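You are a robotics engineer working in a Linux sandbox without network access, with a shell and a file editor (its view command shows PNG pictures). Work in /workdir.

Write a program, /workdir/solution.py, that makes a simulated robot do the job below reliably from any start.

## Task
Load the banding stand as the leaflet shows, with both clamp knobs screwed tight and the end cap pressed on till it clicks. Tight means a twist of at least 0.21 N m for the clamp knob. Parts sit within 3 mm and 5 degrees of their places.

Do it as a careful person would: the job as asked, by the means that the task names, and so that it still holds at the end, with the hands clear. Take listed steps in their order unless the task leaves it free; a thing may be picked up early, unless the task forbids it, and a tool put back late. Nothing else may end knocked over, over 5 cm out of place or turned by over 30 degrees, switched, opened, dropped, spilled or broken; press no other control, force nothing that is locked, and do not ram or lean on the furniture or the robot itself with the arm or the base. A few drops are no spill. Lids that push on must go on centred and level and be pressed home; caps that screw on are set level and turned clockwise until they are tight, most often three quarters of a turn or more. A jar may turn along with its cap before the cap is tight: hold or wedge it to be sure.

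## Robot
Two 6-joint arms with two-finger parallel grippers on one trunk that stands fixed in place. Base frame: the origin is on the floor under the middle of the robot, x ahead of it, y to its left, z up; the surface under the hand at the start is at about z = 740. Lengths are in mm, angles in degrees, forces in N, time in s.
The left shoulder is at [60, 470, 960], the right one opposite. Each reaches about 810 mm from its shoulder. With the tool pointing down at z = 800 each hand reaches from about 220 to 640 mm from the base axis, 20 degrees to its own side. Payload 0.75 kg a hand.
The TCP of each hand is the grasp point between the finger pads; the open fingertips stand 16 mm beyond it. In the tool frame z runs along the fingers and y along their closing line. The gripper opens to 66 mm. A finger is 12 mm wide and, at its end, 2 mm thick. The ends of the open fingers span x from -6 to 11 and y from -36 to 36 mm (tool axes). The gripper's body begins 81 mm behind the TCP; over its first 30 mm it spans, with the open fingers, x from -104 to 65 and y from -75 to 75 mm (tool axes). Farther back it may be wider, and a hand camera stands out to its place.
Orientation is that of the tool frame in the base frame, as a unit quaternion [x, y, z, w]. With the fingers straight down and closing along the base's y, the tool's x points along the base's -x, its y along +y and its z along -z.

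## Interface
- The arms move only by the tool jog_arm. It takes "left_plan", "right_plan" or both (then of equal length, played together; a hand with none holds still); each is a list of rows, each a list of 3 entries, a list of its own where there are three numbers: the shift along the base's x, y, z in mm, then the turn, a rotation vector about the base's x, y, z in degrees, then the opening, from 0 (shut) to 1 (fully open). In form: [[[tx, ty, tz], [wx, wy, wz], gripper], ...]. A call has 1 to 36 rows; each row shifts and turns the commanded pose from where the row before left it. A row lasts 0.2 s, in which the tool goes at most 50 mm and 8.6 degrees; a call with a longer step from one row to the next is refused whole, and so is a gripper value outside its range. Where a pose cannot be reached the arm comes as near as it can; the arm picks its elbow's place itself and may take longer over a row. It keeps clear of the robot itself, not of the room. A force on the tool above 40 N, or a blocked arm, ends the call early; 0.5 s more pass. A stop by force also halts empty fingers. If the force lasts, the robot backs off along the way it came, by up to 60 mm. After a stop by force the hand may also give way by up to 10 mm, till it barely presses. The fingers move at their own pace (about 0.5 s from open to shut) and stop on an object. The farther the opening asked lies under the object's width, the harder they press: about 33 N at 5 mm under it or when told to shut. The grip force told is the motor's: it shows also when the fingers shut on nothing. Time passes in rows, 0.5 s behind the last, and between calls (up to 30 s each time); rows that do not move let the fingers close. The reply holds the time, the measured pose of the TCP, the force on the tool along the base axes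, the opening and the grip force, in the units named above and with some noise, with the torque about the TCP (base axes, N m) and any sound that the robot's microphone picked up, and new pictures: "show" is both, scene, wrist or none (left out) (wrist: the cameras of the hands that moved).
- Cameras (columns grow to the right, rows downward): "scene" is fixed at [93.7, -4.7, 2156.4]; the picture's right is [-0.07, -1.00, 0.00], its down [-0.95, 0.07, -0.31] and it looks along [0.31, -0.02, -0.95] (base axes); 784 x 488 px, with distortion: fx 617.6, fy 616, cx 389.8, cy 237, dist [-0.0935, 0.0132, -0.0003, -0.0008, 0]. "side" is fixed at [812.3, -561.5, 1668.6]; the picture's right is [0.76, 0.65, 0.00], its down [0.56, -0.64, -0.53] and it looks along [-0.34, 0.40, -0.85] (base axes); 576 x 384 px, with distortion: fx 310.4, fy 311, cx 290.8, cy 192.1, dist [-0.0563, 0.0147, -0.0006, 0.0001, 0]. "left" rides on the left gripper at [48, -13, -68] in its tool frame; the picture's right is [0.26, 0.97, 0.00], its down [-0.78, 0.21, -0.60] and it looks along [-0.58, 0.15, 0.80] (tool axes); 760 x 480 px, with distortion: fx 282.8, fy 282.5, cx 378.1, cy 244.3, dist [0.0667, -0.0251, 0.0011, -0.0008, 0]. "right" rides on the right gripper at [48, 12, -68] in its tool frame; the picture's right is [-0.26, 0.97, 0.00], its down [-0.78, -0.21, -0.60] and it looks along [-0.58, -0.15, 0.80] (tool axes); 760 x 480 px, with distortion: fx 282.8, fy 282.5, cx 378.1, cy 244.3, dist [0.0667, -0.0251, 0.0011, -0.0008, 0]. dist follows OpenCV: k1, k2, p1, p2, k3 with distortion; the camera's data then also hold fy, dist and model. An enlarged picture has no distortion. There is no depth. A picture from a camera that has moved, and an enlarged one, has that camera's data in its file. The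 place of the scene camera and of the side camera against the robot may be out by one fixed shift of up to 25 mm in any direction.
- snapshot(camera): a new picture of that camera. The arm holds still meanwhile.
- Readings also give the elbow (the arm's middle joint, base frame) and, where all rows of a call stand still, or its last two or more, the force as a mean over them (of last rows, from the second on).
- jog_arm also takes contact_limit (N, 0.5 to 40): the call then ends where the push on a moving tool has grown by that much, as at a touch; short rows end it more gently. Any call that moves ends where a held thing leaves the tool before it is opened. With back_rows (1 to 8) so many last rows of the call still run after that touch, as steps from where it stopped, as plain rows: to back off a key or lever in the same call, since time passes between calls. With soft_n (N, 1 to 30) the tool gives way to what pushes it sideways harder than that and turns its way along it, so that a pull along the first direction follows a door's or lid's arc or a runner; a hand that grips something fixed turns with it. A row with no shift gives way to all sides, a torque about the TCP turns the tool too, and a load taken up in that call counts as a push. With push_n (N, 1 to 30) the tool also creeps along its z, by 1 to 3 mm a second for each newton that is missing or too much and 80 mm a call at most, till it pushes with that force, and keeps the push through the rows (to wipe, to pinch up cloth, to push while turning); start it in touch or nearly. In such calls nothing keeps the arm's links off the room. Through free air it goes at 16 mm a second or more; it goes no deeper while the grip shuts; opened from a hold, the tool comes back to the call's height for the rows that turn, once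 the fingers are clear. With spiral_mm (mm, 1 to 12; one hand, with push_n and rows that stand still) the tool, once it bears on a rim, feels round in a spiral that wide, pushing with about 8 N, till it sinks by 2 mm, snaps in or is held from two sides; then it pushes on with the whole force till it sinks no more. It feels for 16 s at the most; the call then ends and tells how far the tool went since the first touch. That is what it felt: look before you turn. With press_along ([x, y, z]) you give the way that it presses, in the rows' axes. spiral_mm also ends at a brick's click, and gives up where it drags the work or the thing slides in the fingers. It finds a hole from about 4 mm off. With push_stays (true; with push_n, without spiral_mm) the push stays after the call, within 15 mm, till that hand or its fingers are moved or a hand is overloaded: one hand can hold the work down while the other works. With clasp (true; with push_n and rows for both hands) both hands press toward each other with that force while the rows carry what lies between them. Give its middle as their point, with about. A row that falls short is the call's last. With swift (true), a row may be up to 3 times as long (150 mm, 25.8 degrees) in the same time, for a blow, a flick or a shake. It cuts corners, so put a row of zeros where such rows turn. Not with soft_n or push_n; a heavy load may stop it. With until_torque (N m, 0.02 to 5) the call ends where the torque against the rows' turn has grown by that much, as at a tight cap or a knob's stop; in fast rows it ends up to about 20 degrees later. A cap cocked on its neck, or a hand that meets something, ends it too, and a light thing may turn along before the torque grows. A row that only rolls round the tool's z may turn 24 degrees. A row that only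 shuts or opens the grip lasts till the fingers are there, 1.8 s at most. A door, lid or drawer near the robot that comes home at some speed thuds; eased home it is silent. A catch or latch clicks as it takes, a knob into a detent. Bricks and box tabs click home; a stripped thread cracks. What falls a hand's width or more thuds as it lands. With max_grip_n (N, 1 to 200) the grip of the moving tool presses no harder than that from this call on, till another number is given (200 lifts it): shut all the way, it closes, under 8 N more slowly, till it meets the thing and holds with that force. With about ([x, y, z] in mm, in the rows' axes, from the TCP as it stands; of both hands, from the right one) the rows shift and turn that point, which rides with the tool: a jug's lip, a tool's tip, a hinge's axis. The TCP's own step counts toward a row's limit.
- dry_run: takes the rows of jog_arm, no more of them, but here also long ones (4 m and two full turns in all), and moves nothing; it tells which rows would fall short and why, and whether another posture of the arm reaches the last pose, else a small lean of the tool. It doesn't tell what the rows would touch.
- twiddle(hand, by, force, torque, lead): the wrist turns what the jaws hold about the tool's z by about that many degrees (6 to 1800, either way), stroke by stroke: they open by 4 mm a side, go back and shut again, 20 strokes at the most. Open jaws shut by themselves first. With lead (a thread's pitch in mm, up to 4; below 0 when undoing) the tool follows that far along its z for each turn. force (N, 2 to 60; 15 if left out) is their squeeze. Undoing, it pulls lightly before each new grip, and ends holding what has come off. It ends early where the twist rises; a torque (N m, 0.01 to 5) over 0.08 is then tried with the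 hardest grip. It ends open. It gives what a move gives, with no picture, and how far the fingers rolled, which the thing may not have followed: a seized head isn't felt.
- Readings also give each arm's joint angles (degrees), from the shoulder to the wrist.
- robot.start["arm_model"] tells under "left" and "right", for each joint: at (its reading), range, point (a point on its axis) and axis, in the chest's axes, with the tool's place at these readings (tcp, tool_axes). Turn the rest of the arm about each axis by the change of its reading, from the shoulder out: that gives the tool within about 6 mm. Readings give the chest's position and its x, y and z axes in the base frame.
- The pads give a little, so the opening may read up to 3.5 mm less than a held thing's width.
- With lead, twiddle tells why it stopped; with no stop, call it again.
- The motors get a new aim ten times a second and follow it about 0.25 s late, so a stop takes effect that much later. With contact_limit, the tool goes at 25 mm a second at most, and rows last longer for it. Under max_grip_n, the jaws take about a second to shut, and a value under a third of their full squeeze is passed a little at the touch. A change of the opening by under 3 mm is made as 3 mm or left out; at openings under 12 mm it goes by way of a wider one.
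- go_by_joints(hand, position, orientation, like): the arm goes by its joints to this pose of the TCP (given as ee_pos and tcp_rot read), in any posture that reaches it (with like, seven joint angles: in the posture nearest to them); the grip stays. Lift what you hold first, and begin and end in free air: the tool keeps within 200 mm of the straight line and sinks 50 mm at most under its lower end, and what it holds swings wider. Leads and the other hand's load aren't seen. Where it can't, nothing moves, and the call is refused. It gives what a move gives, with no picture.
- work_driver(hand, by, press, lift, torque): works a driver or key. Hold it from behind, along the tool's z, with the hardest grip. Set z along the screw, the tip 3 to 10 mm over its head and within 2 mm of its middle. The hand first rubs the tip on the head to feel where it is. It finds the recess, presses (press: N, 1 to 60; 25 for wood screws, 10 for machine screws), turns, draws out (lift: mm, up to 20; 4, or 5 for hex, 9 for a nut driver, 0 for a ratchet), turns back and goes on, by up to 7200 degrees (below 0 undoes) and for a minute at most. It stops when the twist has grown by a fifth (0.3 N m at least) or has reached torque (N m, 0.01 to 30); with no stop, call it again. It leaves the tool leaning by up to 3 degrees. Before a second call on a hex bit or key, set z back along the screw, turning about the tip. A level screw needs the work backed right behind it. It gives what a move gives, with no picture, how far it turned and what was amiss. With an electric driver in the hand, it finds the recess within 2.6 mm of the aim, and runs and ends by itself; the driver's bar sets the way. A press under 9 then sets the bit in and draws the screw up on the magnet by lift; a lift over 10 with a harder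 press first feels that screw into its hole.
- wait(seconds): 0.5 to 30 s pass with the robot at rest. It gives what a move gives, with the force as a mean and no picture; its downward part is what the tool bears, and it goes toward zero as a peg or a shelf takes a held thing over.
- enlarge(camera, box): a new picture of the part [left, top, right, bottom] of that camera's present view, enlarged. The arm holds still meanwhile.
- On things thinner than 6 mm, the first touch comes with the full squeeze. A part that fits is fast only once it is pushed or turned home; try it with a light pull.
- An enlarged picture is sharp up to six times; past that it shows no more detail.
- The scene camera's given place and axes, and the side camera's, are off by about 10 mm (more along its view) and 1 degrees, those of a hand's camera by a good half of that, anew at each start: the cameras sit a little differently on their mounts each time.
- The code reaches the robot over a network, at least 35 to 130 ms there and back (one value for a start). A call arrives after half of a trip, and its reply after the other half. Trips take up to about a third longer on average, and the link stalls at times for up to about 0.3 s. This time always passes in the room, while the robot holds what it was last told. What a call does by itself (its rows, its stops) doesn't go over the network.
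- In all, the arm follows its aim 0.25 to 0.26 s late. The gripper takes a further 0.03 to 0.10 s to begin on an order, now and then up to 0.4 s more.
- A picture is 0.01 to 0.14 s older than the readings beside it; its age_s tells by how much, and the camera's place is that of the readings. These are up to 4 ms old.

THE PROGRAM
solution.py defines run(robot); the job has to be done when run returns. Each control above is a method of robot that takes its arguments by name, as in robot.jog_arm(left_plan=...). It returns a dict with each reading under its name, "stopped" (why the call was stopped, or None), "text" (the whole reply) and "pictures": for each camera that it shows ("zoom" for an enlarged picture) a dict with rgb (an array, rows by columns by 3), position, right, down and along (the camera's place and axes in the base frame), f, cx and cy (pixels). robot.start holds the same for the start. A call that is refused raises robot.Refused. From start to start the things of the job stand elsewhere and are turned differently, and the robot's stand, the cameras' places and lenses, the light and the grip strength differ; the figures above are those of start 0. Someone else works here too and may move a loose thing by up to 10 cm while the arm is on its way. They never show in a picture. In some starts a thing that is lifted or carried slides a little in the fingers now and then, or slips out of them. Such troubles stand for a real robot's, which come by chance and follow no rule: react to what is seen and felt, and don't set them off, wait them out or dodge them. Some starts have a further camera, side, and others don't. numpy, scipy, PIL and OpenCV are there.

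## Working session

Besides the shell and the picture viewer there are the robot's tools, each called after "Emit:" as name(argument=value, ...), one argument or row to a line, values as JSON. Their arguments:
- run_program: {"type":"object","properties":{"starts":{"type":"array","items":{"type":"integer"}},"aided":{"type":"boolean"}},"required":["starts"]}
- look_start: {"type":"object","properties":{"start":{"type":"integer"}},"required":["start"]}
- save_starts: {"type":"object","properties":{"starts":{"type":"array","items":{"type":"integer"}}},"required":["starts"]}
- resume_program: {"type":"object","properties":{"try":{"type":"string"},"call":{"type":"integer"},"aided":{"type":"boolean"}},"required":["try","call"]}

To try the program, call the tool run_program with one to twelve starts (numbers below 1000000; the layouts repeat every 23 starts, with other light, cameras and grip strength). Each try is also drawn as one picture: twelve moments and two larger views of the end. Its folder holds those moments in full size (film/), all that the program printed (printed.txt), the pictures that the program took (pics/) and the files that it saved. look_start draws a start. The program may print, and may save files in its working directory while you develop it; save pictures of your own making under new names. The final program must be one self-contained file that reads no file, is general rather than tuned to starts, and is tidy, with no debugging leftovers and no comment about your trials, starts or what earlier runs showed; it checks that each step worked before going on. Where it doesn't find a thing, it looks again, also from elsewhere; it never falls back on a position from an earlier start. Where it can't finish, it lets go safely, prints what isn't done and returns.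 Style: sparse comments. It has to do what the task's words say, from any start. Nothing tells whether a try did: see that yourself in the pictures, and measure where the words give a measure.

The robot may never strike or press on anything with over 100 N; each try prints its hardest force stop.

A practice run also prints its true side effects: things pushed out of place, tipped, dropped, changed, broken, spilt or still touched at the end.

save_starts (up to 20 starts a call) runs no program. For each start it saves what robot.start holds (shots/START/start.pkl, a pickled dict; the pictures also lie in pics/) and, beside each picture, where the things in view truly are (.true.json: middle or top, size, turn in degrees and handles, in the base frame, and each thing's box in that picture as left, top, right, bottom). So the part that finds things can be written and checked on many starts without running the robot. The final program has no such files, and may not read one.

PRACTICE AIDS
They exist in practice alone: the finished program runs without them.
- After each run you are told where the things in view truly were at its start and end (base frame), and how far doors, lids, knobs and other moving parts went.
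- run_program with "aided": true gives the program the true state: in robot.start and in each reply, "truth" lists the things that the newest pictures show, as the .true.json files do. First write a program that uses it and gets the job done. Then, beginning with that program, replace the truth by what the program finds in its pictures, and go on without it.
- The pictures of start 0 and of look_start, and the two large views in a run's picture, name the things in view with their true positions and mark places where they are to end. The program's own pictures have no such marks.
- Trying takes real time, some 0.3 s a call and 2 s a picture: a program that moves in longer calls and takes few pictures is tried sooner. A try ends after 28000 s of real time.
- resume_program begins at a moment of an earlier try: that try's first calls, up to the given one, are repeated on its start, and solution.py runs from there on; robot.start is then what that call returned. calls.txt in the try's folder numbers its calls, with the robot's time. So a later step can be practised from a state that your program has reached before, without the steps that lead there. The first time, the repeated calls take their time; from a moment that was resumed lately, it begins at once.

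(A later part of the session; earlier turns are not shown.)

```bash
cd /workdir && cat lib/e_scene.py lib/f_plan.py
```

```text
# ---------------------------------------------------------------- finding things

MAP_STEP = 4
FLAT = (30, 30, 0.3, 0.2, 0.2, 5)
LYING = (30, 30, 0.7, 3, 3, 10)
LOOSE = (30, 30, 2, 5, 5, 5)
FREE = (30, 30, 10, 15, 15, 15)


def top_view(views, grid, feature):
    """Mean over the views of a picture feature at the points of a level grid."""
    total = weights = 0
    for view in views:
        pixels = view.project(grid)
        weight = view.sample(view.clear_area, pixels) * (250 / np.linalg.norm(grid - view.pose[:3, 3], axis=-1)) ** 3
        total, weights = total + weight * feature(view, pixels), weights + weight
    return (total / (weights + 0.02)).astype(np.float32)


def tint(view, pixels):
    tones = view.sample(view.tones, pixels).astype(np.float32)
    return tones / tones.sum(-1, keepdims=True)


def busyness(view, pixels):
    """High where edges of several directions lie close together."""
    edges = view.edges.astype(np.float32) / 127
    amount = cv2.blur(np.linalg.norm(edges, axis=-1), (25, 25)) - np.linalg.norm(cv2.blur(edges, (25, 25)), axis=-1)
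    return view.sample(amount, pixels)


def oddness_map(views):
    """From above: 0 where the bare table shows, up to 1 elsewhere."""
    grid, usual = table_grid(MAP_STEP, TABLE + 9), {}
    for view in views:
        pixels = view.project(grid[10:-15:4, 45:-45:4])
        usual.setdefault(view.arm, []).append(tint(view, pixels)[view.sample(view.clear_area, pixels)])
    for arm, tints in usual.items():
        tints = np.vstack(tints)
        usual[arm] = np.median(tints[tints[:, 1] >= np.median(tints[:, 1])], 0)
    return top_view(views, grid, lambda v, p: np.minimum(np.linalg.norm(tint(v, p) - usual[v.arm], axis=-1) / 0.015, 1))


def find_slabs(views, wanted):
    """Finds plates as rectangles of another colour than the table's."""
    step, odd = MAP_STEP, oddness_map(views)
    grid = table_grid(step, TABLE + 9)
    ticks = np.arange(-46, 47) * step
    around = np.stack([*np.meshgrid(ticks, ticks, indexing="ij"), np.zeros((93, 93))], -1)
    found = []
    for kinds in wanted:
        shape, options = kinds[0], []
        for yaw in range(0, 180, 2):
            outside = (np.abs(apply(turn(z=-yaw), around)[..., :2]) - shape.half).max(-1)
            kernel = -np.sign(outside) * (np.abs(outside) < 14) + 0.1 * (outside < 0)
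            score = cv2.filter2D(odd - 0.5, -1, kernel.astype(np.float32), borderType=cv2.BORDER_CONSTANT)
            for other in found:
                score[np.linalg.norm(grid - other.middle, axis=-1) < 150] = -1e9
            options.append((score.max(), *grid[np.unravel_index(score.argmax(), score.shape)][:2], yaw))
        _, x, y, yaw = max(options)
        near = best_views(views, np.array([x, y, TABLE]), 7)
        body = Body(shape, shift(x, y, TABLE) @ turn(z=yaw))
        fit_outlines([(view, body) for view in near], [body.change], [6, 4, 2.5, 1.5])
        ways = [Body(way, body.pose @ turn(z=yaw)) for way in kinds for yaw in (0, 180)]
        found.append(max(ways, key=lambda way: sum(
            slide_to_edges(Body(pin, way.pose @ shift(*at)), best_views(views, apply(way.pose, at + pin.middle), 6), 3)
            * pin.height for pin, at in way.shape.pins)))
    return found


def overlap(body, other):
    if not isinstance(other.shape, Round) or other.held or other.tilt > 45:
        return False
    apart = body.middle - other.middle
    return apart[2] < 0.4 * other.shape.height and norm(apart[:2]) < 0.8 * (body.shape.radius + other.shape.radius)


class Scene:
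    def __init__(self):
        self.stand = self.cluttered = None
        self.slabs, self.parts, self.loaded = [], [], []

    def bodies(self, without=None):
        return [body for body in self.slabs + self.parts if body is not without]

    def ground(self, points, margin=0.0):
        """Height of the table, board or plate under each point."""
        points = np.asarray(points, float)
        height = np.full(points.shape[:-1], TABLE)
        for slab in self.slabs:
            on = (np.abs(apply(inverse(slab.pose), points)[..., :2]) < slab.shape.half + margin).all(-1)
            height = np.where(on, TABLE + slab.shape.height, height)
        return height

    def resting_poses(self, shape, spot, upset):
        """The ways a part can rest on the ground near a spot, each with the freedom to leave it in a fit."""
        ways = [np.eye(4)] + [turn(x=180)] * (upset and not shape.reversible)
        for floor in {float(self.ground(spot, margin)) for margin in (-8, 8)}:
            foot = np.array([*spot[:2], floor])
            for way in ways:
                yield shape.resting(way, foot), FLAT
            if shape.height > (0.9 if upset else 1.5) * shape.radius:
                for yaw in range(0, 180 if shape.reversible else 360, 12 if shape.height > 50 else 20):
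                    yield shape.resting(turn(z=yaw) @ turn(y=90), foot), LYING
        for slab in self.slabs:
            local = apply(inverse(slab.pose), spot)[:2]
            beyond = local - np.clip(local, 8 - slab.shape.half, slab.shape.half - 8)
            if 0 < norm(beyond) < shape.radius + 14 + shape.height / 4:
                hinge = np.cross(UP, slab.pose[:3, :2] @ unit(beyond))
                for lean, way in itertools.product((9, 15, 22) if shape.radius > 20 else (18, 28, 38), ways):
                    yield shape.resting(turn(*hinge * lean) @ way, np.array([*spot[:2], TABLE])), LOOSE

    def propped_poses(self, shape, spot):
        """Poses of all tilts, for a part that rests on or against something."""
        for tilt in range(0, 91 if shape.reversible else 181, 18):
            count = max(1, round(18 * math.sin(tilt * DEG)))
            for yaw, rise in itertools.product(np.arange(count) * 360 / count, (2, 12, 24)):
                yield shape.resting(turn(z=yaw) @ turn(y=tilt), np.array([*spot[:2], self.ground(spot) + rise])), FREE

    def likely_spots(self, views, others, colour, bore, radius, height, around=None, reach=0.0):
        step = MAP_STEP
        grid = table_grid(step, TABLE + 3 + height)
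        if around is not None:
            grid = grid[np.abs(grid[:, 0, 0] - around[0]) < reach][:, np.abs(grid[0, :, 1] - around[1]) < reach]
        score = top_view(views, grid, functools.partial(View.likeness, colour=colour) if colour else busyness)
        out = np.hypot(*np.mgrid[-12:13, -12:13]) * step
        face, halo = (out < radius) & (out > bore - 6), np.abs(out - radius - 10) < 7
        score = cv2.filter2D(score, -1, face / face.sum() - 0.7 * halo / halo.sum())
        for other in others:
            if isinstance(other.shape, Round) and not other.held:
                score[np.linalg.norm((grid - other.middle)[..., :2], axis=-1) < other.shape.radius + 5] = 0
        least = 0.2 * score.max()
        for _ in range(10 if colour in (None, BLACK) else 4):
            if score.max() <= max(least, 0.005):
                break
            spot = grid[np.unravel_index(score.argmax(), score.shape)]
            score[np.linalg.norm(grid - spot, axis=-1) < radius + 8] = 0
            yield spot

    def find(self, name, views, others, upset=False, propped=False, **region):
        """The best match for a part that none of the other bodies explains."""
        shape, trials, matches = SHAPES[name], [], []
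        signs = [(shape.colour, shape.bore, shape.radius, min(shape.height, 40 if shape.colour else 20))]
        if name == "film reel":
            signs = signs * upset + [(CARDBOARD, 0, 22, shape.height)]
        spots = [spot for sign in signs
                 for spot in itertools.islice(self.likely_spots(views, others, *sign, **region), 2 if propped else None)]
        for spot in spots:
            near, poses = best_views(views, (spot + [*spot[:2], TABLE]) / 2, 5), []
            for pose, freedom in self.propped_poses(shape, spot) if propped else self.resting_poses(shape, spot, upset):
                body = Body(shape, pose, freedom, name)
                score = slide_to_edges(body, near, 9 + shape.extent / 4 if shape.colour else 21, others)
                if not any(overlap(body, other) for other in others):
                    poses.append((score, body, near))
            trials += sorted(poses, key=lambda trial: -trial[0])[:10 if propped else 3]
        for _, body, near in sorted(trials, key=lambda trial: -trial[0])[:5 if shape.colour and not propped else 10]:
            fit_outlines([(view, body) for view in near], [body.change], [4, 3] * propped + [2.5, 1.5, 1, 0.7], others)
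            found = match(body, near, others)
            matches.append(found._replace(merit=found.merit * (1.0 if body.tilt < 2 else 0.95)))
        return best_match(matches)

    def find_anyhow(self, name, views, **region):
        found = self.find(name, views, self.bodies(), True, **region)
        if found.quality < 0.62:
            propped = self.find(name, views, self.bodies(), True, True, **region)
            if propped.quality > 0.68:
                return propped
        return found

    def survey(self, arms, views):
        for arm in arms:
            own = [view for view in views if view.arm is arm]
            calibrate_lens(arm, own)
            arm.level = table_level(own)
        calibrate_by_colours(arms, views)
        self.slabs = find_slabs(views, [BOARDS, BOARDS, [STAND]])
        self.stand = self.slabs[-1]
        self.adjust(arms, views, [4, 3, 2, 1.2])
        self.cluttered = cv2.blur(oddness_map(views), (21, 21))
        self.take_stock(views, 0.55)
        self.adjust(arms, views, [1.2, 0.8, 0.6])
        self.take_stock(views, 0.5)

    def revise(self, views):
        """Checks all things against new views, and seeks those that are not where they were."""
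        def stays(body):
            return self.confirm(body, best_views(views, body.middle, 6), 8, body.change.spread, 0.3)

        if not all([stays(slab) for slab in self.slabs]):
            self.slabs = find_slabs(views, [BOARDS, BOARDS, [self.stand.shape]])
            self.stand = self.slabs[-1]
            for slab in self.slabs:
                stays(slab)
        self.cluttered = cv2.blur(oddness_map(views), (21, 21))
        self.parts = [part for part in self.parts if stays(part)]
        self.take_stock(views, 0.55, True)

    def find_on_post(self, name, views, foot, length):
        """The best match for a part along a post, or fallen beside it."""
        shape, others, free = SHAPES[name], self.bodies(), (3, 3, 3, 8, 8, 8)
        poses = [shift(z=z) for z in np.arange(0, length + 3, 2)]
        for yaw, (out, lean) in itertools.product(range(0, 360, 30), ((0.55, 30), (1.35, 0))):
            poses.append(turn(z=yaw) @ shift(out * shape.radius, 0, shape.radius * lean / 100) @ turn(y=lean))
        poses += [pose @ shape.flip for pose in poses if not shape.reversible]
        trials = [Body(shape, shift(*foot) @ pose, free, name) for pose in poses]
        trials = sorted(trials, key=lambda body: -slide_to_edges(body, views, 7.5, others))[:8]
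        for body in trials:
            fit_outlines([(view, body) for view in views], [body.change], [2.5, 1.5, 1, 0.7, 0.5], others)
        return best_match(match(body, views, others) for body in trials)

    def missing(self):
        names = list(SHAPES) + ["clamp knob"]
        for part in self.parts + self.loaded:
            names.remove(part.name)
        return names

    def count_as_loaded(self, part, at):
        self.parts.remove(part)
        self.loaded.append(part)
        self.stand.shape = self.stand.shape.with_pin(part.shape, at)

    def accept(self, found, least):
        if found.quality > least:
            self.parts.append(found.body)
        return found.quality > least

    def take_stock(self, views, least, upset=False):
        for name in self.missing():
            self.accept(self.find(name, views, self.bodies(), upset), least)

    def confirm(self, body, views, reach, spread, least, others=None, or_at=()):
        """Corrects a body's pose from close views; tells whether it is there."""
        others, matches = others or self.bodies(body), []
        for pose, slide in itertools.product([body.pose, *or_at], (False, True)):
            trial = Body(body.shape, pose, spread, held=body.held)
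            if slide:
                slide_to_edges(trial, views, reach, others, 0.75)
            fit_outlines([(view, trial) for view in views], [trial.change], [1.2, 0.8, 0.5, 0.4], others)
            found = match(trial, views, others, False)
            matches.append(found._replace(merit=found.merit * (0.96 if matches else 1.0)))
        found = best_match(matches)
        log("confirm", body.name, round(found.quality, 2), *([found.body.middle - body.middle, round(angle_between(body.pose[:3, 2], found.body.pose[:3, 2]), 1)] if found.body else []), [round(m.merit / (found.merit + 1e-9) * 100) for m in matches])  #D
        if found.quality > least:
            body.place(found.body.pose)
        return found.quality > least

    def free_spots(self, without):
        grid = table_grid(MAP_STEP, TABLE)
        spots = grid[::8, ::8][self.cluttered[::8, ::8] < 0.45]
        spots = spots[(spots[:, 0] > 280) & (spots[:, 0] < 460) & (self.ground(spots, 45) == TABLE)]
        for part in self.parts:
            if part is not without:
                spots = spots[np.linalg.norm((spots - part.middle)[:, :2], axis=1) > part.shape.extent + 55]
        return spots

    def adjust(self, arms, views, reaches):
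        """Fits the arms' errors and the poses of all things to all views at once."""
        pairs = [(view, body) for view in views for body in self.bodies()
                 if body in self.slabs or view.inside(view.project(body.middle))]
        pairs += [(view, Body(view.fingers, np.eye(4), held=True)) for view in views if view.fingers.width > 15]
        unknowns = [unknown for arm in arms for unknown in arm.errors]
        unknowns += [view.slack for view in views] + [body.change for body in self.bodies()]
        unknowns += [arm.eye for arm in arms if self.parts]
        fit_outlines(pairs, unknowns, reaches, self.parts)


# ---------------------------------------------------------------- planning

# width between the pads, height of the lowest fingertip corner over the part's underside, length in touch
Grip = collections.namedtuple("Grip", "width low length")
GRIPS = {
    "brake disc": Grip(44, 1.3, 6), "keeper disc": Grip(58, 1.3, 6),
    "yellow hub": Grip(36.6, 10.5, 10), "green hub": Grip(36.6, 12, 17), "blue hub": Grip(58, 10, 14),
    "film reel": Grip(56, 70, 25), "paper roll": Grip(56, 7, 22),
    "guide roller": Grip(22, 74, 25), "spacer sleeve": Grip(22, 7, 22),
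    "clamp knob": Grip(31.4, 3.5, 11), "end cap": Grip(18, 2.5, 9),
}
FLANGE_GRIP = Grip(58, 1.3, 6)
# tilts from which an overturned hub drops onto its underside
RIGHTING = {"yellow hub": (40, 55, 67), "green hub": (30, 45, 58), "blue hub": (50, 70, 84)}
HAND_BOXES = np.array([[[-36, -75, -97], [32, 75, -81]], [[-42, -45, -200], [42, 45, -97]],
                       [[36, -28, -100], [66, 28, -62]], [[-104, -23, -135], [-30, 23, -99]]], float)
CARRIAGE = box((-24, 24), (0, 32), (-85, -62))
JAW_PLANES = [planes_of(piece) for piece in (FINGER, KNUCKLE, CARRIAGE)]
HAND_CORNERS = np.vstack([box(*limits.T) for limits in HAND_BOXES])
LEANS = 0, 10, 18, 25, 31, 37, 43
ODD_LEANS = 49, 55, 70, 90, 110, 129, 137, -37, -43, -49, -55, -80, -122, -131, -137
KNOB, CAP = "clamp knob", "end cap"
KNOB_OPENING, ARC_STEP = 48.0, 5
Hold = collections.namedtuple("Hold", "cost tool width opening")
Transfer = collections.namedtuple("Transfer", "cost arm source target goal")


def grip_for(name, lean):
    return FLANGE_GRIP if name in ("yellow hub", "green hub") and lean in ODD_LEANS else GRIPS[name]


def grasp_pose(name, lean):
    """The tool in the part's frame, leaning so far from the part's axis."""
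    grip, (_, low, high) = grip_for(name, lean), max(SHAPES[name].walls)
    pad = np.array([3.15 + 5.15 * math.sin(2 * lean * DEG), 0, 16 - grip.length / 6 - 4 * (60 < abs(lean) < 120)])
    tool = turn(y=180 - lean) @ shift(*-pad)
    tips = apply(tool, FINGER[:2])[:, 2]
    if abs(lean) <= 60:
        return shift(z=grip.low - tips.min()) @ tool
    return shift(z=(low + high) / 2 if abs(lean) < 120 else high - 1.5 - tips.max()) @ tool


def distance_to_segment(points, a, b):
    along = np.clip((points - a) @ (b - a) / ((b - a) @ (b - a)), 0, 1)
    return np.linalg.norm(points - a - along[:, None] * (b - a), axis=1)


class Obstacles:
    """Tells how much room an arm has to spare."""

    def __init__(self, scene, without=None):
        self.scene = scene
        self.points = np.vstack([apply(body.pose, body.shape.skin(5.0)) for body in scene.bodies(without) if not body.held])
        self.leaflet = max([scene.stand.middle[0] + 170] + [p.middle[0] + 45 for p in scene.parts if not p.held])

    @staticmethod
    def hand_room(local, width):
        jaw = np.stack([local[:, 0], np.abs(local[:, 1]) - width / 2, local[:, 2]], 1)
        jaw = jaw[(np.abs(jaw - [0, 15, -35]) < [55, 45, 80]).all(1)]
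        rooms = [(jaw @ planes[:, :3].T + planes[:, 3]).max(1).min(initial=30) - need
                 for planes, need in zip(JAW_PLANES, (1.5, 3, 4))]
        local = local[local[:, 2] < -30]
        outside = np.maximum(HAND_BOXES[:, :1] - local, local - HAND_BOXES[:, 1:]).clip(0)
        return min(*rooms, math.sqrt((outside ** 2).sum(-1).min(initial=1200)) - 5)

    def room(self, arm, q, width, held=None):
        elbow, wrist, tool = arm.base() @ arm_frames(arm.side, q)
        points = self.points[np.abs(self.points[:, :2] - (tool[:2, 3] + wrist[:2, 3]) / 2).max(1) < 260]
        rooms = [self.hand_room(apply(inverse(tool), points), width),
                 distance_to_segment(points[::3], wrist[:3, 3], elbow[:3, 3]).min(initial=99) - 58]
        corners = apply(tool, HAND_CORNERS)
        tips = apply(tool, np.vstack([(np.vstack([FINGER, KNUCKLE]) + [0, width / 2, 0]) * [1, s, 1] for s in (-1, 1)]))
        rooms += [(corners[:, 2] - self.scene.ground(corners)).min() - 5,
                  20 * ((tips[:, 2] - self.scene.ground(tips)).min() - 0.2),
                  (self.leaflet + 0.15 * (corners[:, 2] - TABLE) - corners[:, 0])[corners[:, 2] < TABLE + 290].min(initial=99),
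                  corners[corners[:, 2] < TABLE + 200, 0].min(initial=999) - 200]
        if held:
            local, shape = apply(inverse(tool @ held.pose), points), held.shape
            rooms.append(np.maximum(np.hypot(local[:, 0], local[:, 1]) - shape.radius,
                                    np.abs(local[:, 2] - shape.height / 2) - shape.height / 2).min(initial=99) - 2)
            rim = apply(tool @ held.pose, np.vstack([ring(r, z, 20)[:, :3] for r, z in shape.profile]))
            rooms.append((rim[:, 2] - self.scene.ground(rim)).min() - 2)
        return min(rooms)

    def route(self, arm, goal):
        """A joint path to the goal, over the things in between."""
        start, width, options = arm.q, max(arm.width, arm.opening), []
        first, last = (self.room(arm, q, width, arm.held) for q in (start, goal))
        for height in TABLE + np.array([0, 70, 110, 150, 190, 230, 270, 320]):
            stops = [start, arm.raised(start, height), arm.raised(goal, height), goal]
            path = [q for a, b in zip(stops, stops[1:]) if np.abs(a - b).max() > 0.01 for q in swing(a, b)] or [goal]
            fine = np.array([(a + b) / 2 if half else b for a, b in zip([start] + path, path) for half in (1, 0)])
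            spare = math.inf
            for i, q in enumerate(fine):
                need = min(16, first - 2 + 3 * i, last - 2 + 3 * (len(fine) - 1 - i))
                spare = min(spare, self.room(arm, q, width, arm.held) - need)
                if spare < -12:
                    break
            if spare >= 0:
                return path
            options.append((spare, path))
        spare, path = max(options, key=lambda option: option[0])
        if spare < -12:
            raise Trouble("no free way for the arm")
        return path


def posture_cost(q):
    return (max(0, 55 - q[2]) / 14) ** 2 + (max(0, 28 - q[4]) / 10) ** 2 + (q[3] / 80) ** 2 + (q[5] / 140) ** 4


def approach_poses(tool, part):
    """Where the hand stops on its way to a grasp: for a first look, and just clear of the part."""
    axis = part.pose[:3, 2] * np.sign(part.pose[2, 2])
    axis = axis if axis[2] > 0.6 else unit(UP - tool[2, 1] * tool[:3, 1])
    top = max((apply(part.pose, ring(r, z, 20)[:, :3]) @ axis).max() for r, z in part.shape.profile)
    near = shift(*axis * (top - (apply(tool, FINGER[:2]) @ axis).min() + 3)) @ tool @ shift(z=-8)
    return [shift(z=10) @ near @ shift(z=-55), near]


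def best_hold(arm, obstacles, tools, passage, width):
    """The tool pose whose passage suits the arm best and leaves the most room."""
    rated, best = [], None
    openings = sorted({min(width + spare, FULL_OPENING) for spare in (14, 7)}, reverse=True) if width else [0]
    for tool in tools:
        if tool[2, 2] > -0.45 or not within_limits(arm.solve(tool)):
            continue
        path = [arm.solve(pose) for pose in passage(tool)]
        if all(within_limits(q) for q in path) and np.abs(np.diff(path, axis=0)).max() < 45:
            lean = angle_between(tool[:3, 2], -UP)
            cost = max(map(posture_cost, path)) + ((lean - 15) / 28) ** 2 + max(0, lean - 56) / 2
            rated.append((cost + (tool[2, 1] / 0.2) ** 2 + 2 * max(0, tool[2, 0]), tool, path))
    for cost, tool, path in sorted(rated, key=lambda item: item[0]):
        for rank, opening in enumerate(openings):
            if best and cost + 0.7 * rank >= best.cost:
                break
            room = math.inf
            for q in path[::-1]:
                room = min(room, obstacles.room(arm, q, opening))
                if room < 0:
                    break
            else:
                total = cost + 0.7 * rank + 3 * math.exp(-room / 3)
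                if not best or total < best.cost:
                    best = Hold(total, tool, width, opening)
    return best


def subdivided(poses, pace):
    out = poses[:1]
    for a, b in zip(poses, poses[1:]):
        count = max(1, math.ceil(norm(b[:3, 3] - a[:3, 3]) / pace))
        out += [shift(*(b - a)[:3, 3] * (i + 1) / count) @ a for i in range(count)]
    return out


class Place:
    """Where a part rests or is to rest; on a post, entry is the height it must come down from."""

    def __init__(self, name, pose, entry=None):
        self.part, self.entry, self.holds = Body(SHAPES[name], pose, FLAT, name), entry, {}

    def passage(self, tool):
        if self.entry is None:
            return subdivided(approach_poses(tool, self.part) + [tool], 30)
        above = shift(z=self.entry + 16) @ tool
        return subdivided([shift(z=8) @ above @ shift(z=-18), above, tool], 30)

    def hold_with(self, arm, obstacles, grasp, width):
        pose, shape = self.part.pose, self.part.shape
        grasps = [grasp] + [shape.flip @ grasp] * shape.reversible
        tools = [pose @ turn(z=yaw) @ grasp for grasp in grasps for yaw in range(0, 360, 10)]
        if abs(self.part.tilt - 90) < 80:
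            tips = np.array([apply(tool, box(FINGER[:2, 0], (-width / 2 - 7, width / 2 + 7), [16])) for tool in tools])
            lifts = (obstacles.scene.ground(tips) + 1.2 - tips[..., 2]).max(1).clip(0, 2.5)
            tools = [shift(z=lift) @ tool for lift, tool in zip(lifts, tools)]
        return best_hold(arm, obstacles, tools, self.passage, width)

    def hold(self, arm, obstacles, lean):
        if (arm, lean) not in self.holds:
            name = self.part.name
            self.holds[arm, lean] = self.hold_with(arm, obstacles, grasp_pose(name, lean), grip_for(name, lean).width)
        return self.holds[arm, lean]


def turning_arc(arm, obstacles, point, lean):
    """The longest clockwise run of tool poses, by whole facets, round a knob whose underside is at the point."""
    grasp, run, best, last = grasp_pose(KNOB, lean), [], [], None
    tools = [shift(*point) @ turn(z=-yaw) @ grasp for yaw in range(0, 360, ARC_STEP)]
    postures = [arm.solve(tool) for tool in tools]
    free = [fit_to_turn(arm, obstacles, q) for q in postures]
    for tool, q, fit in 2 * list(zip(tools, postures, free)):
        if not fit or run and np.abs(q - last).max() > 2.4 * ARC_STEP:
            run = []
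        if fit:
            run, last = run + [tool], q
        best = max(best, run, key=len)
    spare = (len(best) - 1) % (30 // ARC_STEP)
    return best[spare // 2:len(best) - (spare + 1) // 2]


def fit_to_turn(arm, obstacles, q):
    return within_limits(q) and q[2] > 36 and q[4] > 18 and obstacles.room(arm, q, KNOB_OPENING) > 1


def plan_transfer(scene, arms, part, start, seat):
    """The first pick-and-place of the cheapest way to the seat, by way of the table where need be."""
    obstacles, shape = Obstacles(scene, part), part.shape
    upright = part.tilt < 50
    leans = [lean for lean in (LEANS if upright else LEANS + ODD_LEANS) if Obstacles.hand_room(
        apply(inverse(grasp_pose(part.name, lean)), shape.skin(4.0)), grip_for(part.name, lean).width + 7) > -0.5]

    @functools.cache
    def transfer(a, b):
        options = []
        for arm, lean in itertools.product(arms, leans):
            ends = [a, b] if b is not seat else [b, a]
            if all(end.hold(arm, obstacles, lean) for end in ends):
                source, target = a.hold(arm, obstacles, lean), b.hold(arm, obstacles, lean)
                options.append(Transfer(source.cost + target.cost + 2, arm, source, target, b))
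        return min(options, key=lambda option: option.cost, default=None)

    def cheapest(chains):
        rated = [(sum(transfer(*leg).cost for leg in zip(chain, chain[1:])), transfer(*chain[:2]))
                 for chain in chains if all(transfer(*leg) for leg in zip(chain, chain[1:]))]
        return min(rated, key=lambda item: item[0], default=(math.inf, None))

    def spots_near(*wishes):
        spots = scene.free_spots(part)
        return spots[sorted({np.linalg.norm(spots[:, :2] - wish, axis=1).argmin() for wish in wishes if len(spots)})]

    def tilted(tilt, rise=0):
        return [Place(part.name, shape.resting(turn(z=yaw) @ turn(y=tilt), spot + rise * UP))
                for spot in spots_near((380, 230 * side)) for yaw in range(0, 180 if shape.reversible else 360, 30)]

    chains, side = [[start, seat]], np.sign(part.middle[1])
    if cheapest(chains)[0] > 7:
        stands = [Place(part.name, shift(*spot)) for spot in spots_near((340, 0), (300, 70), (300, -70), (370, 300 * side))]
        chains += [[start, stand, seat] for stand in stands]
        if cheapest(chains)[0] > 16:
            can_lie = not upright and shape.height > 0.9 * shape.radius
            lying = tilted(118 if part.name == "green hub" else 90) if can_lie else []
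            chains += [[start, stop, stand, seat] for stop in stands + lying for stand in stands if stop is not stand]
            chains += [[start, stop, seat] for stop in lying]
            for tilt in RIGHTING.get(part.name, ()):
                if not upright and cheapest(chains)[1] is None:
                    chains += [[start, *stop, brink] for brink in tilted(tilt, 6) for stop in [(), *zip(lying)]]
    cost, first = cheapest(chains)
    if first is None:
        raise Trouble(f"no way to grasp the {part.name}")
    log("plan", part.name, first.arm.side, round(cost, 1), "direct" if first.goal is seat else first.goal.part.middle, "tilt", round(part.tilt), *[(round(float(h.cost), 1), round(angle_between(h.tool[:3, 2], -UP)), first.arm.solve(h.tool).round().astype(int).tolist()) for h in (first.source, first.target)])  #D
    return first
```

```bash
cd /workdir && sed -n 1,330p lib/g_job.py
```

```text
# ---------------------------------------------------------------- the job

TALL, MIDDLE, SHORT = range(3)
# the leaflet's steps: part, post, height of its underside over the plate
LEAFLET = [
    ("spacer sleeve", SHORT, 0), ("brake disc", TALL, 0),
    ("green hub", SHORT, 30), ("yellow hub", TALL, 8),
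    ("paper roll", SHORT, 38), ("film reel", TALL, 16),
    ("guide roller", MIDDLE, 0), ("keeper disc", SHORT, 68), ("blue hub", TALL, 100),
    (CAP, MIDDLE, 100.5), (KNOB, SHORT, 76), (KNOB, TALL, 124),
]
TIP, THREAD_PITCH = 25.0, 1.25
FIRM, TIGHT = 0.28, 0.38  # N m, with a margin for the friction in the readings
FINGERTIP = np.array([7.0, 0.0, 16.0])
# poses of the left hand (point, azimuth, lean); the right hand takes their mirror images
PARK = (250, 400, 1050), 0, 0
SURVEY = [
    ((330, 330, 1100), 0, 10), ((310, 70, 1100), -15, 14), ((400, 110, 1050), -65, 25), ((410, 40, 980), -20, 3),
    ((500, 190, 970), 10, -3), ((400, 180, 1050), 70, 10), ((420, 250, 1010), 35, 30), ((430, 350, 970), -10, 0),
    ((560, 340, 980), 0, -3), ((520, 500, 1000), 5, 0), ((480, 430, 1050), -85, 28), ((570, 370, 975), -140, 0),
    ((480, 200, 980), -150, 5),
]
SURVEY_SHIFTS = (0, 0, 0), (-70, 40, 10), (40, -40, 0)


def screwed(tool, axis, angle):
    return shift(z=-angle * THREAD_PITCH / 360) @ turn_about(axis, [0, 0, -angle]) @ tool


def mirrored(arm, point, azimuth, lean):
    sign = 1 if arm.side == "left" else -1
    return tool_pose(np.multiply(point, [1, sign, 1]), sign * azimuth, lean)


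class Job:
    def __init__(self, robot):
        self.robot = robot
        self.arms = [Arm(robot, side) for side in SHOULDER]
        self.scene = Scene()
        self.last_seen = []

    # ------------------------------------------------------------ getting about

    def go(self, arm, tool):
        for other in self.arms:
            if other is not arm:
                self.park(other)
        arm.move(Obstacles(self.scene).route(arm, *arm.through([tool])), rest=1)

    def park(self, arm):
        goal = arm.solve(mirrored(arm, *PARK))
        if np.abs(goal - arm.q).max() > 12:
            arm.move(Obstacles(self.scene).route(arm, goal) if self.scene.stand else swing(arm.q, goal))

    def back_off(self, arm, part):
        far, near = approach_poses(arm.tool, part)
        path = map(arm.solve, subdivided([arm.tool, near], 10)[1:] + subdivided([near, far], 20)[1:])
        arm.move(list(itertools.takewhile(within_limits, path)), rest=1)

    # ------------------------------------------------------------ looking

    def overview(self, offset):
        views = []
        for arm in self.arms:
            for other in self.arms:
                self.park(other)
            for pose, opening in zip(SURVEY, itertools.cycle((66, 0, 66, 25))):
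                goal = arm.solve(shift(*offset) @ mirrored(arm, *pose))
                if within_limits(goal):
                    arm.opening = opening
                    arm.move(swing(arm.q, goal), rest=2)
                    views.append(arm.look())
        return views

    def get_bearings(self):
        for offset in SURVEY_SHIFTS:
            self.scene, views = Scene(), self.overview(offset)
            try:
                self.scene.survey(self.arms, views)
            except Trouble:
                continue
            log("survey", self.scene.missing())  #D
            if len(self.scene.missing()) < 5:
                return self.chase_guesses(views)
        raise Trouble("the parts cannot be made out")

    def close_views(self, point, distance):
        """Pictures of a point from three sides."""
        arm = min(self.arms, key=lambda arm: norm(point - SHOULDER[arm.side]))
        obstacles, views = Obstacles(self.scene), []
        arm.opening = FULL_OPENING
        for aside in (-50, 0, 50):
            azimuth = heading(point - SHOULDER[arm.side]) + aside
            for further, lean in itertools.product((0, 40, 90), (0, 10, 20, 30, 40, 50)):
                tool = tool_pose(point, azimuth, lean) @ shift(0.2 * distance - 20, 0, -distance - further)
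                q = arm.solve(tool)
                if within_limits(q) and obstacles.room(arm, q, FULL_OPENING) > 18:
                    self.go(arm, tool)
                    views.append(arm.look())
                    break
        return views

    def look_for(self, name, around, reach):
        """Seeks a part near a point, at first from afar if the reach is wide."""
        scene = self.scene
        for distance in (230, 130) if reach > 40 else (130,):
            views = self.close_views(around, distance)
            found = scene.find_anyhow(name, views, around=around, reach=reach) if views else NO_MATCH
            log("LOOK_FOR", name, distance, len(views), round(found.quality, 2), found.body and (found.body.middle, round(found.body.tilt)))  #D
            if found.quality < 0.2:
                return False
            around, reach = found.body.middle, 40
        return scene.accept(found, 0.42)

    def look_on_post(self, seat):
        part = seat.part
        views = self.close_views(part.middle + seat.entry * UP, 90 + part.shape.height / 2)
        found = self.scene.find_on_post(part.name, views, part.pose[:3, 3], seat.entry)
        log("LOOK_ON_POST", len(views), round(found.quality, 2), found.body and (found.body.middle - part.middle, round(found.body.tilt)))  #D
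        return self.scene.accept(found, 0.5)

    def chase_guesses(self, views):
        scene = self.scene
        for name in scene.missing():
            refuted = []
            for _ in range(3):
                guess = scene.find(name, views, scene.bodies() + refuted, True)
                if guess.quality < 0.1 or self.look_for(name, guess.body.middle, 40):
                    break
                refuted.append(guess.body)

    def look_all_over(self, offset):
        views = self.overview(offset)
        self.scene.revise(views)
        log("REVISED", self.scene.missing())  #D
        self.chase_guesses(views)

    def lose_track(self, part):
        self.scene.parts.remove(part)
        self.last_seen.append((part.name, part.middle))

    def locate(self, seat):
        """The part for a seat; whatever went out of sight is sought first."""
        scene, name, offsets = self.scene, seat.part.name, list(SURVEY_SHIFTS)
        while self.last_seen:
            lost, point = self.last_seen.pop()
            if lost not in scene.missing():
                continue
            if lost == name and norm((point - seat.part.middle)[:2]) < 70 and self.look_on_post(seat):
                continue
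            if not self.look_for(lost, np.array([*point[:2], TABLE + 15]), 150):
                self.look_all_over(offsets[0])
        while not any(part.name == name for part in scene.parts):
            if not offsets:
                raise Lost(f"the {name} is nowhere to be seen")
            if not self.look_on_post(seat):
                self.look_all_over(offsets.pop())
        return min((part for part in scene.parts if part.name == name), key=lambda part: norm(part.middle - seat.part.middle))

    def check_resting(self, part, view):
        spread = (2, 2, 0.6, 0.3, 0.3, 3) if abs(part.tilt - 90) > 87 else (2, 2, 0.8, 2, 2, 3)
        axis, flipped = part.pose[:3, 2], [part.pose @ part.shape.flip] * (part.name in (KNOB, CAP))
        if not self.scene.confirm(part, [view], 20 if abs(part.tilt - 90) < 30 else 7, spread, 0.4, or_at=flipped):
            self.lose_track(part)
            raise Trouble(f"the {part.name} is not where it was")
        if axis @ part.pose[:3, 2] < 0:
            raise Trouble(f"the {part.name} lies the other way round")

    def check_held(self, arm, view):
        part, spread = arm.held, (3, 0.6, 3, 1.5, 6, 1.5)
        if not self.scene.confirm(part, [view], 7, spread, 0.5):
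            trials = [Body(part.shape, turn_about([3, 0, 10], [0, pitch, 0]) @ part.pose, held=True)
                      for pitch in range(-40, 41, 4)]
            part.place(max(trials, key=lambda trial: slide_to_edges(trial, [view], 14, (), 0.75)).pose)
            if not self.scene.confirm(part, [view], 2, spread, 0.2):
                raise Trouble(f"the {part.name} cannot be made out in the fingers")

    def check_stand(self, view):
        """Corrects the stand's pose if enough of it is in sight; tells whether it was."""
        scene = self.scene
        if Sighting(view, scene.stand, scene.parts).share < 0.12:
            return False
        if not scene.confirm(scene.stand, [view], 8, (1.5, 1.5, 0.4, 0.02, 0.02, 0.5), 0.28):
            raise Astray("the stand is not where it was")
        return True

    def check_on_post(self, part, step, view):
        self.check_stand(view)
        if not self.scene.confirm(part, [view], 3, (1, 1, 2, 1, 1, 1), 0.4, or_at=[self.seat_for(*step).part.pose]):
            self.lose_track(part)
            raise Trouble(f"the {part.name} is not where it was let go")

    # ------------------------------------------------------------ handling

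    def close_in(self, arm, part, tool, above, width, leeway):
        """Lowers the open fingers round a part and shuts them."""
        for attempt in range(6):
            arm.follow(arm.line(above, 8) + arm.line(tool, 6, above), contact_limit=16)
            error = arm.tool[:3, 3] - tool[:3, 3]
            log("close_in", error, arm.force)  #D
            if abs(error[2]) < leeway + 0.2 * attempt and norm(error[:2]) < 2.2 + 0.3 * attempt:
                arm.grip(width)
                log("width", arm.width, width)  #D
                if arm.grasps():
                    return
                break
        self.lose_track(part)
        raise Trouble(f"the fingers missed the {part.name}")

    def pick(self, arm, part, place, hold):
        arm.opening = FULL_OPENING
        planned, tool = part.pose, hold.tool
        for stage in (0, 1):
            pose = approach_poses(tool, part)[stage]
            if stage:
                arm.opening = hold.opening
                arm.move(arm.line(pose), rest=2)
            else:
                self.go(arm, pose)
            self.check_resting(part, arm.look())
            tool = shift(*part.middle) @ turn(*aligning(planned[:3, 2], part.pose[:3, 2])) \
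                @ shift(*-apply(planned, part.shape.middle)) @ hold.tool
        above = approach_poses(tool, part)[1] @ shift(z=8)
        self.close_in(arm, part, tool, above, hold.width, 0.7 + GRIPS[part.name].length / 9)
        part.place(inverse(arm.tool) @ part.pose)
        part.place(shift(y=-part.middle[1]) @ part.pose)
        arm.held, part.held = part, True
        if place.entry is None:
            arm.move(arm.line(shift(*unit((above - tool)[:3, 3]) * 32) @ arm.tool, 8), rest=1)
        elif arm.follow(arm.line(shift(z=place.entry + 16) @ arm.tool, 8), contact_limit=14):
            self.let_go(arm, hold.opening)
            raise Trouble(f"the {part.name} does not come off its post")
        self.check_held(arm, arm.look())

    def tool_for(self, arm, pose, like):
        """The tool pose that brings the held part onto a pose's axis, turned about it like the given one."""
        part = arm.held
        axis = (like @ part.pose)[:3, 2]
        wanted = pose[:3, 2] * (-1 if part.shape.reversible and axis @ pose[:3, 2] < 0 else 1)
        tool = turn(*aligning(axis, wanted)) @ like
        return shift(*apply(pose, part.shape.middle) - apply(tool, part.middle)) @ tool

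    def refit(self, arm, place, hold):
        """The planned hold, or another if the part has slid in the fingers."""
        tool = self.tool_for(arm, place.part.pose, hold.tool)
        if max(map(norm, step_between(hold.tool, tool))) > 6:
            hold = place.hold_with(arm, Obstacles(self.scene), inverse(place.part.pose) @ tool, arm.span)
            log("REFIT", hold and hold.cost)  #D
        if not hold:
            raise Trouble(f"the {arm.held.name} has slid too far in the fingers")
        return hold

    def let_go(self, arm, opening):
        part, arm.held = arm.held, None
        part.held = False
        part.place(arm.tool @ part.pose, FLAT)
        if part.shape.reversible and part.tilt > 90:
            part.place(part.pose @ part.shape.flip)
        arm.release(opening)
        return part

    def lower(self, arm, tool, pace, force=0.0, **options):
        """Goes down towards a pose; returns how far the hand stays above it."""
        path = arm.line(tool, pace)
        arm.follow(path + [arm.pushing(path[-1], push) for push in np.arange(1, force + 0.1)], touching=True, **options)
        log("lower", force, step_between(tool, arm.tool)[0], arm.force, arm.width)  #D
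        return arm.tool[2, 3] - tool[2, 3]

    def set_down(self, arm, tool, opening):
        arm.move(arm.line(shift(z=8) @ tool, 10))
        if self.lower(arm, shift(z=-1) @ tool, 4) > 2.5:
            self.lower(arm, tool, 4, 2)
        part = self.let_go(arm, opening)
        arm.move(arm.line(shift(z=8) @ approach_poses(arm.tool, part)[1], 10))
        return part

    def put_down(self, arm, place, hold):
        hold = self.refit(arm, place, hold)
        self.go(arm, shift(z=28) @ self.tool_for(arm, place.part.pose, hold.tool))
        self.check_held(arm, arm.look())
        hold = self.refit(arm, place, hold)
        part = self.set_down(arm, self.tool_for(arm, place.part.pose, hold.tool), hold.opening)
        part.place(shift(*(part.middle - place.part.middle)[:2]) @ place.part.pose)
        if part.tilt > 5:
            self.lose_track(part)

    def set_aside(self, arm):
        """Puts the held part on the table, upright if the grasp allows."""
        part, obstacles = arm.held, Obstacles(self.scene)
        wish = mirrored(arm, (340, 100, TABLE), 0, 0)[:3, 3]
        spots = sorted(self.scene.free_spots(part), key=lambda spot: norm(spot - wish)) or [wish]
        holds = (Place(part.name, shift(*spot)).hold_with(arm, obstacles, inverse(part.pose), arm.span)
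                 for spot in spots[:40:4])
        hold = next(filter(None, holds), None)
        tool = hold.tool if hold else tool_pose(spots[0], heading(spots[0] - SHOULDER[arm.side]), 0)
        lowest = min(apply(tool @ part.pose, part.shape.skin(4.0))[:, 2].min(), apply(tool, FINGER)[:, 2].min())
        tool = shift(z=TABLE - lowest) @ tool
        self.go(arm, shift(z=28) @ tool)
        self.set_down(arm, tool, arm.width + 16)
        self.lose_track(part)

    def withdraw(self, arm):
        """Gets a hand empty and clear after a mishap."""
        def rise():
            tool = arm.tool
            if tool[2, 3] < TABLE + 190:
                arm.follow([arm.raised(arm.q, tool[2, 3] + height) for height in range(10, 51, 10)])

        if arm.held and arm.grasps():
            try:
                rise()
                self.set_aside(arm)
            except (Trouble, self.robot.Refused) as trouble:
                print(f"While putting it aside: {trouble}.")
        if arm.held:
            self.lose_track(self.let_go(arm, arm.width + 16))
        elif arm.opening < arm.width - 3:
            arm.release(arm.width + 16)
        rise()

    # ------------------------------------------------------------ work at the posts

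    def seat_for(self, name, post, height):
        pin, at = STAND.pins[post]
        return Place(name, shift(*apply(self.scene.stand.pose, at + height * UP)), pin.height - height)

    def post_top(self, post):
        pin, at = STAND.pins[post]
        return apply(self.scene.stand.pose, at + pin.height * UP)
```

```bash
cd /workdir && sed -n 331,700p lib/g_job.py
```

```text
    def entry_of(self, part):
        """How far a part must rise to come off the post that it is on; None if it is on none."""
        return next((max(0, top[2] - part.middle[2] + part.shape.height / 2) for top in map(self.post_top, range(3))
                     if norm((part.middle - top)[:2]) < part.shape.radius), None)

    def post_tip(self, post):
        """The top of a post as a body of its own, and the bodies that may hide it."""
        stand, pin = self.scene.stand, STAND.pins[post][0]
        tip = Round([(r, max(z - pin.height + TIP, 0)) for r, z in pin.profile])
        others = [Body(shape, stand.pose @ shift(*at)) for i, (shape, at) in enumerate(stand.shape.pins) if i != post]
        return Body(tip, shift(*self.post_top(post) - TIP * UP), name="tip"), others + self.scene.parts

    def viewpoint(self, arm, post, hold):
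        """A pose over a post from which its tip and the stand show beside the held part."""
        scene, obstacles, options = self.scene, Obstacles(self.scene), []
        tip, others = self.post_tip(post)
        surroundings = Body(Round([(8, TIP / 2), (8, TIP + 4)]), tip.pose)
        hover = shift(z=24) @ self.tool_for(arm, shift(*self.post_top(post)), hold.tool) @ shift(z=-18)
        ahead = unit(hover[:3, 0] * [-1, -1, 0])
        for offset in itertools.product((-75, -50, -25, 0, 12, 24), (-60, -36, -18, 0, 18, 36, 60), (0, 15, 30)):
            move = np.array(offset) @ [ahead, np.cross(UP, ahead), UP]
            view = arm.view.imagined_from(shift(*move) @ hover)
            worth = Sighting(view, surroundings, others).share + 3 * min(0.2, Sighting(view, scene.stand, scene.parts).share)
            options.append((norm(move) / 140 - worth, move))
        for _, move in sorted(options, key=lambda option: option[0]):
            postures = [arm.solve(shift(*share * move) @ hover) for share in (1, 0.5)]
            if all(within_limits(q) and obstacles.room(arm, q, arm.width, arm.held) > 4 for q in postures):
                log("viewpoint", move, round(-_, 2))  #D
                return shift(*move) @ hover
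        return hover

    def aim_at_post(self, arm, post, view):
        """Where the post's top is, as this arm sees it from here."""
        sure = self.check_stand(view)
        tip, others = self.post_tip(post)
        spread = (0.7, 0.7, 0.4, 0.01, 0.01, 0.01) if sure else (2, 2, 0.3, 0.01, 0.01, 0.01)
        seen = self.scene.confirm(tip, [arm.magnify(view, tip.middle, 3)], 1.5 if sure else 6, spread, 0.4, others)
        if not (seen or sure):
            raise Astray("the post is not where it was")
        return tip.middle + TIP / 2 * UP

    def home_in(self, arm, tool, point, tolerance):
        """Brings a point of the tool frame to where it is at the given tool pose."""
        for attempt in range(8):
            arm.move(arm.run_up(tool))
            error = apply(arm.tool, point) - apply(tool, point)
            log("home", attempt, error)  #D
            if norm(error[:2]) < tolerance + 0.08 * attempt and abs(error[2]) < 2.5:
                return

    def wiggle(self, arm, tool, radius):
        """Circles round a pose, so that a part that bears on a rim finds the way in."""
        circle = [shift(*radius * turn(z=angle)[:3, 0]) @ tool for angle in range(0, 361, 45)]
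        arm.follow(arm.through(circle + [tool]), touching=True)

    def comes_off(self, arm):
        """Lifts the held part from a post with a light pull; tells whether it follows."""
        start, tool = arm.q, arm.tool
        for rise in (5, 10, 20):
            arm.follow(arm.line(shift(z=rise) @ tool, 4), touching=True)
            log("pull", tool[2, 3] + rise - arm.tool[2, 3], arm.force)  #D
            if arm.tool[2, 3] < tool[2, 3] + rise - 3.5:
                arm.follow([start], touching=True)
                return False
        return True

    def thread_on(self, arm, post, seat, hold):
        """Gets the held part's bore over a post; returns the tool pose that brings it to its seat."""
        part = arm.held
        for attempt in range(7):
            hold = self.refit(arm, seat, hold)
            self.go(arm, self.viewpoint(arm, post, hold))
            view = arm.look()
            self.check_held(arm, view)
            top = self.aim_at_post(arm, post, view)
            tool = self.tool_for(arm, shift(*top), hold.tool)
            if norm(step_between(hold.tool, tool)[1]) > 8:
                continue
            mouth = apply(inverse(tool), top)
            self.home_in(arm, shift(z=3) @ tool, mouth, 1.2 if part.shape.bore > 5 else 0.7)
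            depth, radii = (3, [2] * (attempt > 1)) if part.name == KNOB else (4, [1.5, 2.5])
            self.lower(arm, shift(z=tool[2, 3] - depth - arm.tool[2, 3]) @ arm.tool, 3)
            for radius in radii:
                log("entry", apply(arm.tool, mouth) - top)  #D
                if apply(arm.tool, mouth)[2] > top[2] - 2.5:
                    self.wiggle(arm, shift(z=0.5 - depth - radius) @ tool, radius)
            log("entered", apply(arm.tool, mouth) - top, arm.force)  #D
            if part.name == KNOB:
                self.start_thread(arm, top)
            if part.name != KNOB and apply(arm.tool, mouth)[2] < top[2] - 2.5 or not self.comes_off(arm):
                return shift(z=-seat.entry) @ tool
        raise Trouble(f"the {part.name} does not go onto its post")

    def slide_down(self, arm, tool):
        """Lowers the held part along its post in short stages, so that a jam builds up little force."""
        height = arm.tool[2, 3] - tool[2, 3]
        for above in np.linspace(height, -0.5, max(1, math.ceil(height / 20)) + 1)[1:]:
            for radius in (1.5, 3, 3):
                short = self.lower(arm, shift(z=above) @ tool, 7)
                if short < 7:
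                    break
                self.wiggle(arm, shift(z=above + short - 5) @ tool, radius)
            else:
                return

    def mount(self, arm, step, seat, hold):
        part = arm.held
        tool = self.thread_on(arm, step[1], seat, hold)
        if part.name != KNOB:
            self.slide_down(arm, tool)
        self.let_go(arm, hold.opening)
        self.back_off(arm, part)
        self.check_on_post(part, step, arm.look())

    # ------------------------------------------------------------ the cap and the knobs

    def press_home(self, cap, step):
        """Presses on the cap with shut fingers, harder and harder, until it clicks."""
        obstacles, planned = Obstacles(self.scene, cap), cap.middle
        pokes = [tool_pose(planned + cap.shape.middle, azimuth, lean) @ shift(*-FINGERTIP)
                 for azimuth in range(0, 360, 10) for lean in LEANS[1:]]
        holds = {arm: best_hold(arm, obstacles, pokes, lambda tool: [shift(z=z) @ tool for z in (40, 20, -2)], 0)
                 for arm in self.arms}
        if not any(holds.values()):
            raise Trouble("there is no way to press the end cap")
        arm = min(filter(holds.get, holds), key=lambda arm: holds[arm].cost)
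        arm.opening = 0.0
        self.go(arm, shift(z=40) @ holds[arm].tool)
        self.check_on_post(cap, step, arm.look())
        tool = shift(*cap.middle - planned) @ holds[arm].tool
        self.home_in(arm, shift(z=4) @ tool, FINGERTIP, 1.3)
        self.lower(arm, shift(z=-1) @ tool, 3)
        touch = arm.q
        for force in range(3, 42, 3):
            stopped = arm.follow([arm.pushing(touch, force)], touching=True)
            log("press", force, *step_between(tool, arm.tool), arm.force)  #D
            if stopped or arm.clicked or arm.force[2] > 35 or arm.tool[2, 3] < tool[2, 3] - 5:
                break
        arm.follow(arm.line(shift(z=40) @ tool, 10), rest=1)
        self.check_on_post(cap, step, arm.look())
        if not arm.clicked:
            raise Trouble("the end cap does not click")

    def start_thread(self, arm, top):
        """Gives the held knob its first turn, if it sits on the post."""
        self.check_held(arm, arm.look())
        obstacles, tool = Obstacles(self.scene), self.tool_for(arm, shift(*top - 1.2 * UP), arm.tool)
        move, spin = step_between(arm.tool, tool)
        log("knob_offset", apply(arm.tool, arm.held.pose[:3, 3]) - top, arm.force)  #D
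        if norm(move) < 4.5 and norm(spin) < 8:
            path = (arm.solve(screwed(tool, top, angle)) for angle in range(0, 151, ARC_STEP))
            path = itertools.takewhile(lambda q: fit_to_turn(arm, obstacles, q), path)
            arm.follow([arm.pushing(q, 2) for q in path], rest=1, touching=True)
            log("turned", step_between(tool, arm.tool)[1], arm.force)  #D

    def wind(self, arm, axis, angle, free):
        """Turns the gripped knob, briskly while it must run free and then step by step; returns the twist reached."""
        tool, done, twists = arm.tool, 0.0, [0.0, 0.0]
        if free > 15:
            done = min(angle, free)
            path = [screwed(tool, axis, a) for a in np.linspace(0, done, math.ceil(done / 7) + 1)[1:]]
            if arm.follow(arm.through(path), touching=True, until_torque=0.35):
                done = (heading(tool[:3, 1]) - heading(arm.tool[:3, 1]) + 10) % 360 - 10
            log("wind", round(done), arm.force, arm.torque * 100)  #D
        while done < angle and arm.width > 20:
            done += 8 if twists[-1] < TIGHT / 2 else 4
            arm.follow(arm.through([screwed(tool, axis, done)]), touching=True)
            twists.append((arm.torque @ arm.tool[:3, 2] / arm.tool[2, 2] + arm.torque[2]) / 2)
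            log("twist", done, round(twists[-1], 2), arm.torque[2], arm.width)  #D
            if min(twists[-2:]) > TIGHT:
                break
        return max(map(min, twists, twists[1:]))

    def screw_tight(self, knob, step):
        obstacles, lowest = Obstacles(self.scene, knob), self.seat_for(*step).part.pose[:3, 3]
        arm, sweep = max(((arm, turning_arc(arm, obstacles, lowest, lean)) for arm in self.arms for lean in LEANS),
                         key=lambda way: len(way[1]))
        if len(sweep) < 2:
            raise Trouble("there is no room to turn the knob")
        angle, way_back, firm_strokes = ARC_STEP * (len(sweep) - 1), [], 0
        for _ in range(3200 // angle):
            axis = knob.pose[:3, 3]
            arc = [shift(*axis - lowest) @ tool for tool in sweep]
            arm.opening = KNOB_OPENING
            if way_back:
                here = min(range(len(arc)), key=lambda i: np.abs(arm.solve(arc[i]) - arm.q).max())
                arm.move(way_back + arm.through([shift(z=14) @ tool for tool in arc[here::-1]]), rest=1)
            else:
                self.go(arm, shift(z=18) @ arc[0])
            self.check_on_post(knob, step, arm.look())
            gap = knob.middle[2] - self.seat_for(*step).part.middle[2]
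            log("stroke", arm.side, round(angle_between(arc[0][:3, 2], -UP)), angle, _ * angle, round(gap, 1))  #D
            tool = shift(*knob.middle - knob.shape.middle - axis) @ arc[0]
            self.close_in(arm, knob, tool, shift(z=14) @ tool, GRIPS[KNOB].width, 2.2)
            twist = self.wind(arm, knob.middle, angle, (gap - 1) * 360 / THREAD_PITCH)
            arm.release(KNOB_OPENING)
            firm_strokes += twist > FIRM
            if (twist > TIGHT or firm_strokes > 2) and gap < 2.5:
                knob.fast = True
                self.back_off(arm, knob)
                return self.check_on_post(knob, step, arm.look())
            way_back = arm.line(shift(z=14) @ arm.tool, 7)
        raise Trouble("the knob does not get tight")

    # ------------------------------------------------------------ the steps

    def advance(self, step):
        """Makes the next move of a step; tells whether the step is done instead."""
        name, post, height = step
        part = self.locate(self.seat_for(*step))
        seat = self.seat_for(*step)
        off = part.middle - seat.part.middle
        centred = norm(off[:2]) < 2.8 and part.tilt < 4.5
        if self.entry_of(part) is not None: log("seated", off, round(part.tilt, 1))  #D
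        fast = {KNOB: part.fast, CAP: any(arm.clicked for arm in self.arms)}.get(name, True)
        if centred and abs(off[2]) < 2.5 and fast:
            self.scene.count_as_loaded(part, STAND.pins[post][1] + height * UP)
            return True
        if centred and name == KNOB:
            self.screw_tight(part, step)
            return False
        if centred and name == CAP:
            self.press_home(part, step)
            return False
        start = Place(name, part.pose, self.entry_of(part))
        move = plan_transfer(self.scene, self.arms, part, start, seat)
        self.pick(move.arm, part, start, move.source)
        if move.goal is seat:
            self.mount(move.arm, step, seat, move.target)
        else:
            self.put_down(move.arm, move.goal, move.target)
        return False

    def load(self, step):
        mishaps, unsure = 0, False
        for arm in self.arms:
            arm.clicked = False
        for _ in range(24):
            try:
                if unsure:
                    unsure = False
                    self.look_all_over(SURVEY_SHIFTS[mishaps % 3])
                checkpoint(self, step[0])  #D
                if self.advance(step):
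                    return
            except (Trouble, self.robot.Refused) as trouble:
                log("TROUBLE", trouble)  #D
                mishaps += 1
                if isinstance(trouble, Lost) or mishaps > 8:
                    raise
                print(f"Trying again: {trouble}.")
                unsure = isinstance(trouble, Astray) or mishaps % 3 == 0
                for arm in self.arms:
                    self.withdraw(arm)
        raise Trouble(f"the {step[0]} does not stay in its place")

    def work(self):
        try:
            if not self.scene.stand:
                self.get_bearings()
            for step in LEAFLET[len(self.scene.loaded):]:
                self.load(step)
            print("The stand is loaded, the end cap has clicked and both knobs are tight.")
        except (Trouble, self.robot.Refused) as trouble:
            left = ", ".join(step[0] for step in LEAFLET[len(self.scene.loaded):])
            print(f"Cannot finish: {trouble}. Not done: {left}.")
        for arm in self.arms:
            try:
                self.withdraw(arm)
                self.park(arm)
            except (Trouble, self.robot.Refused) as trouble:
                print(f"The {arm.side} arm is not parked: {trouble}.")


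def run(robot):
    Job(robot).work()
```

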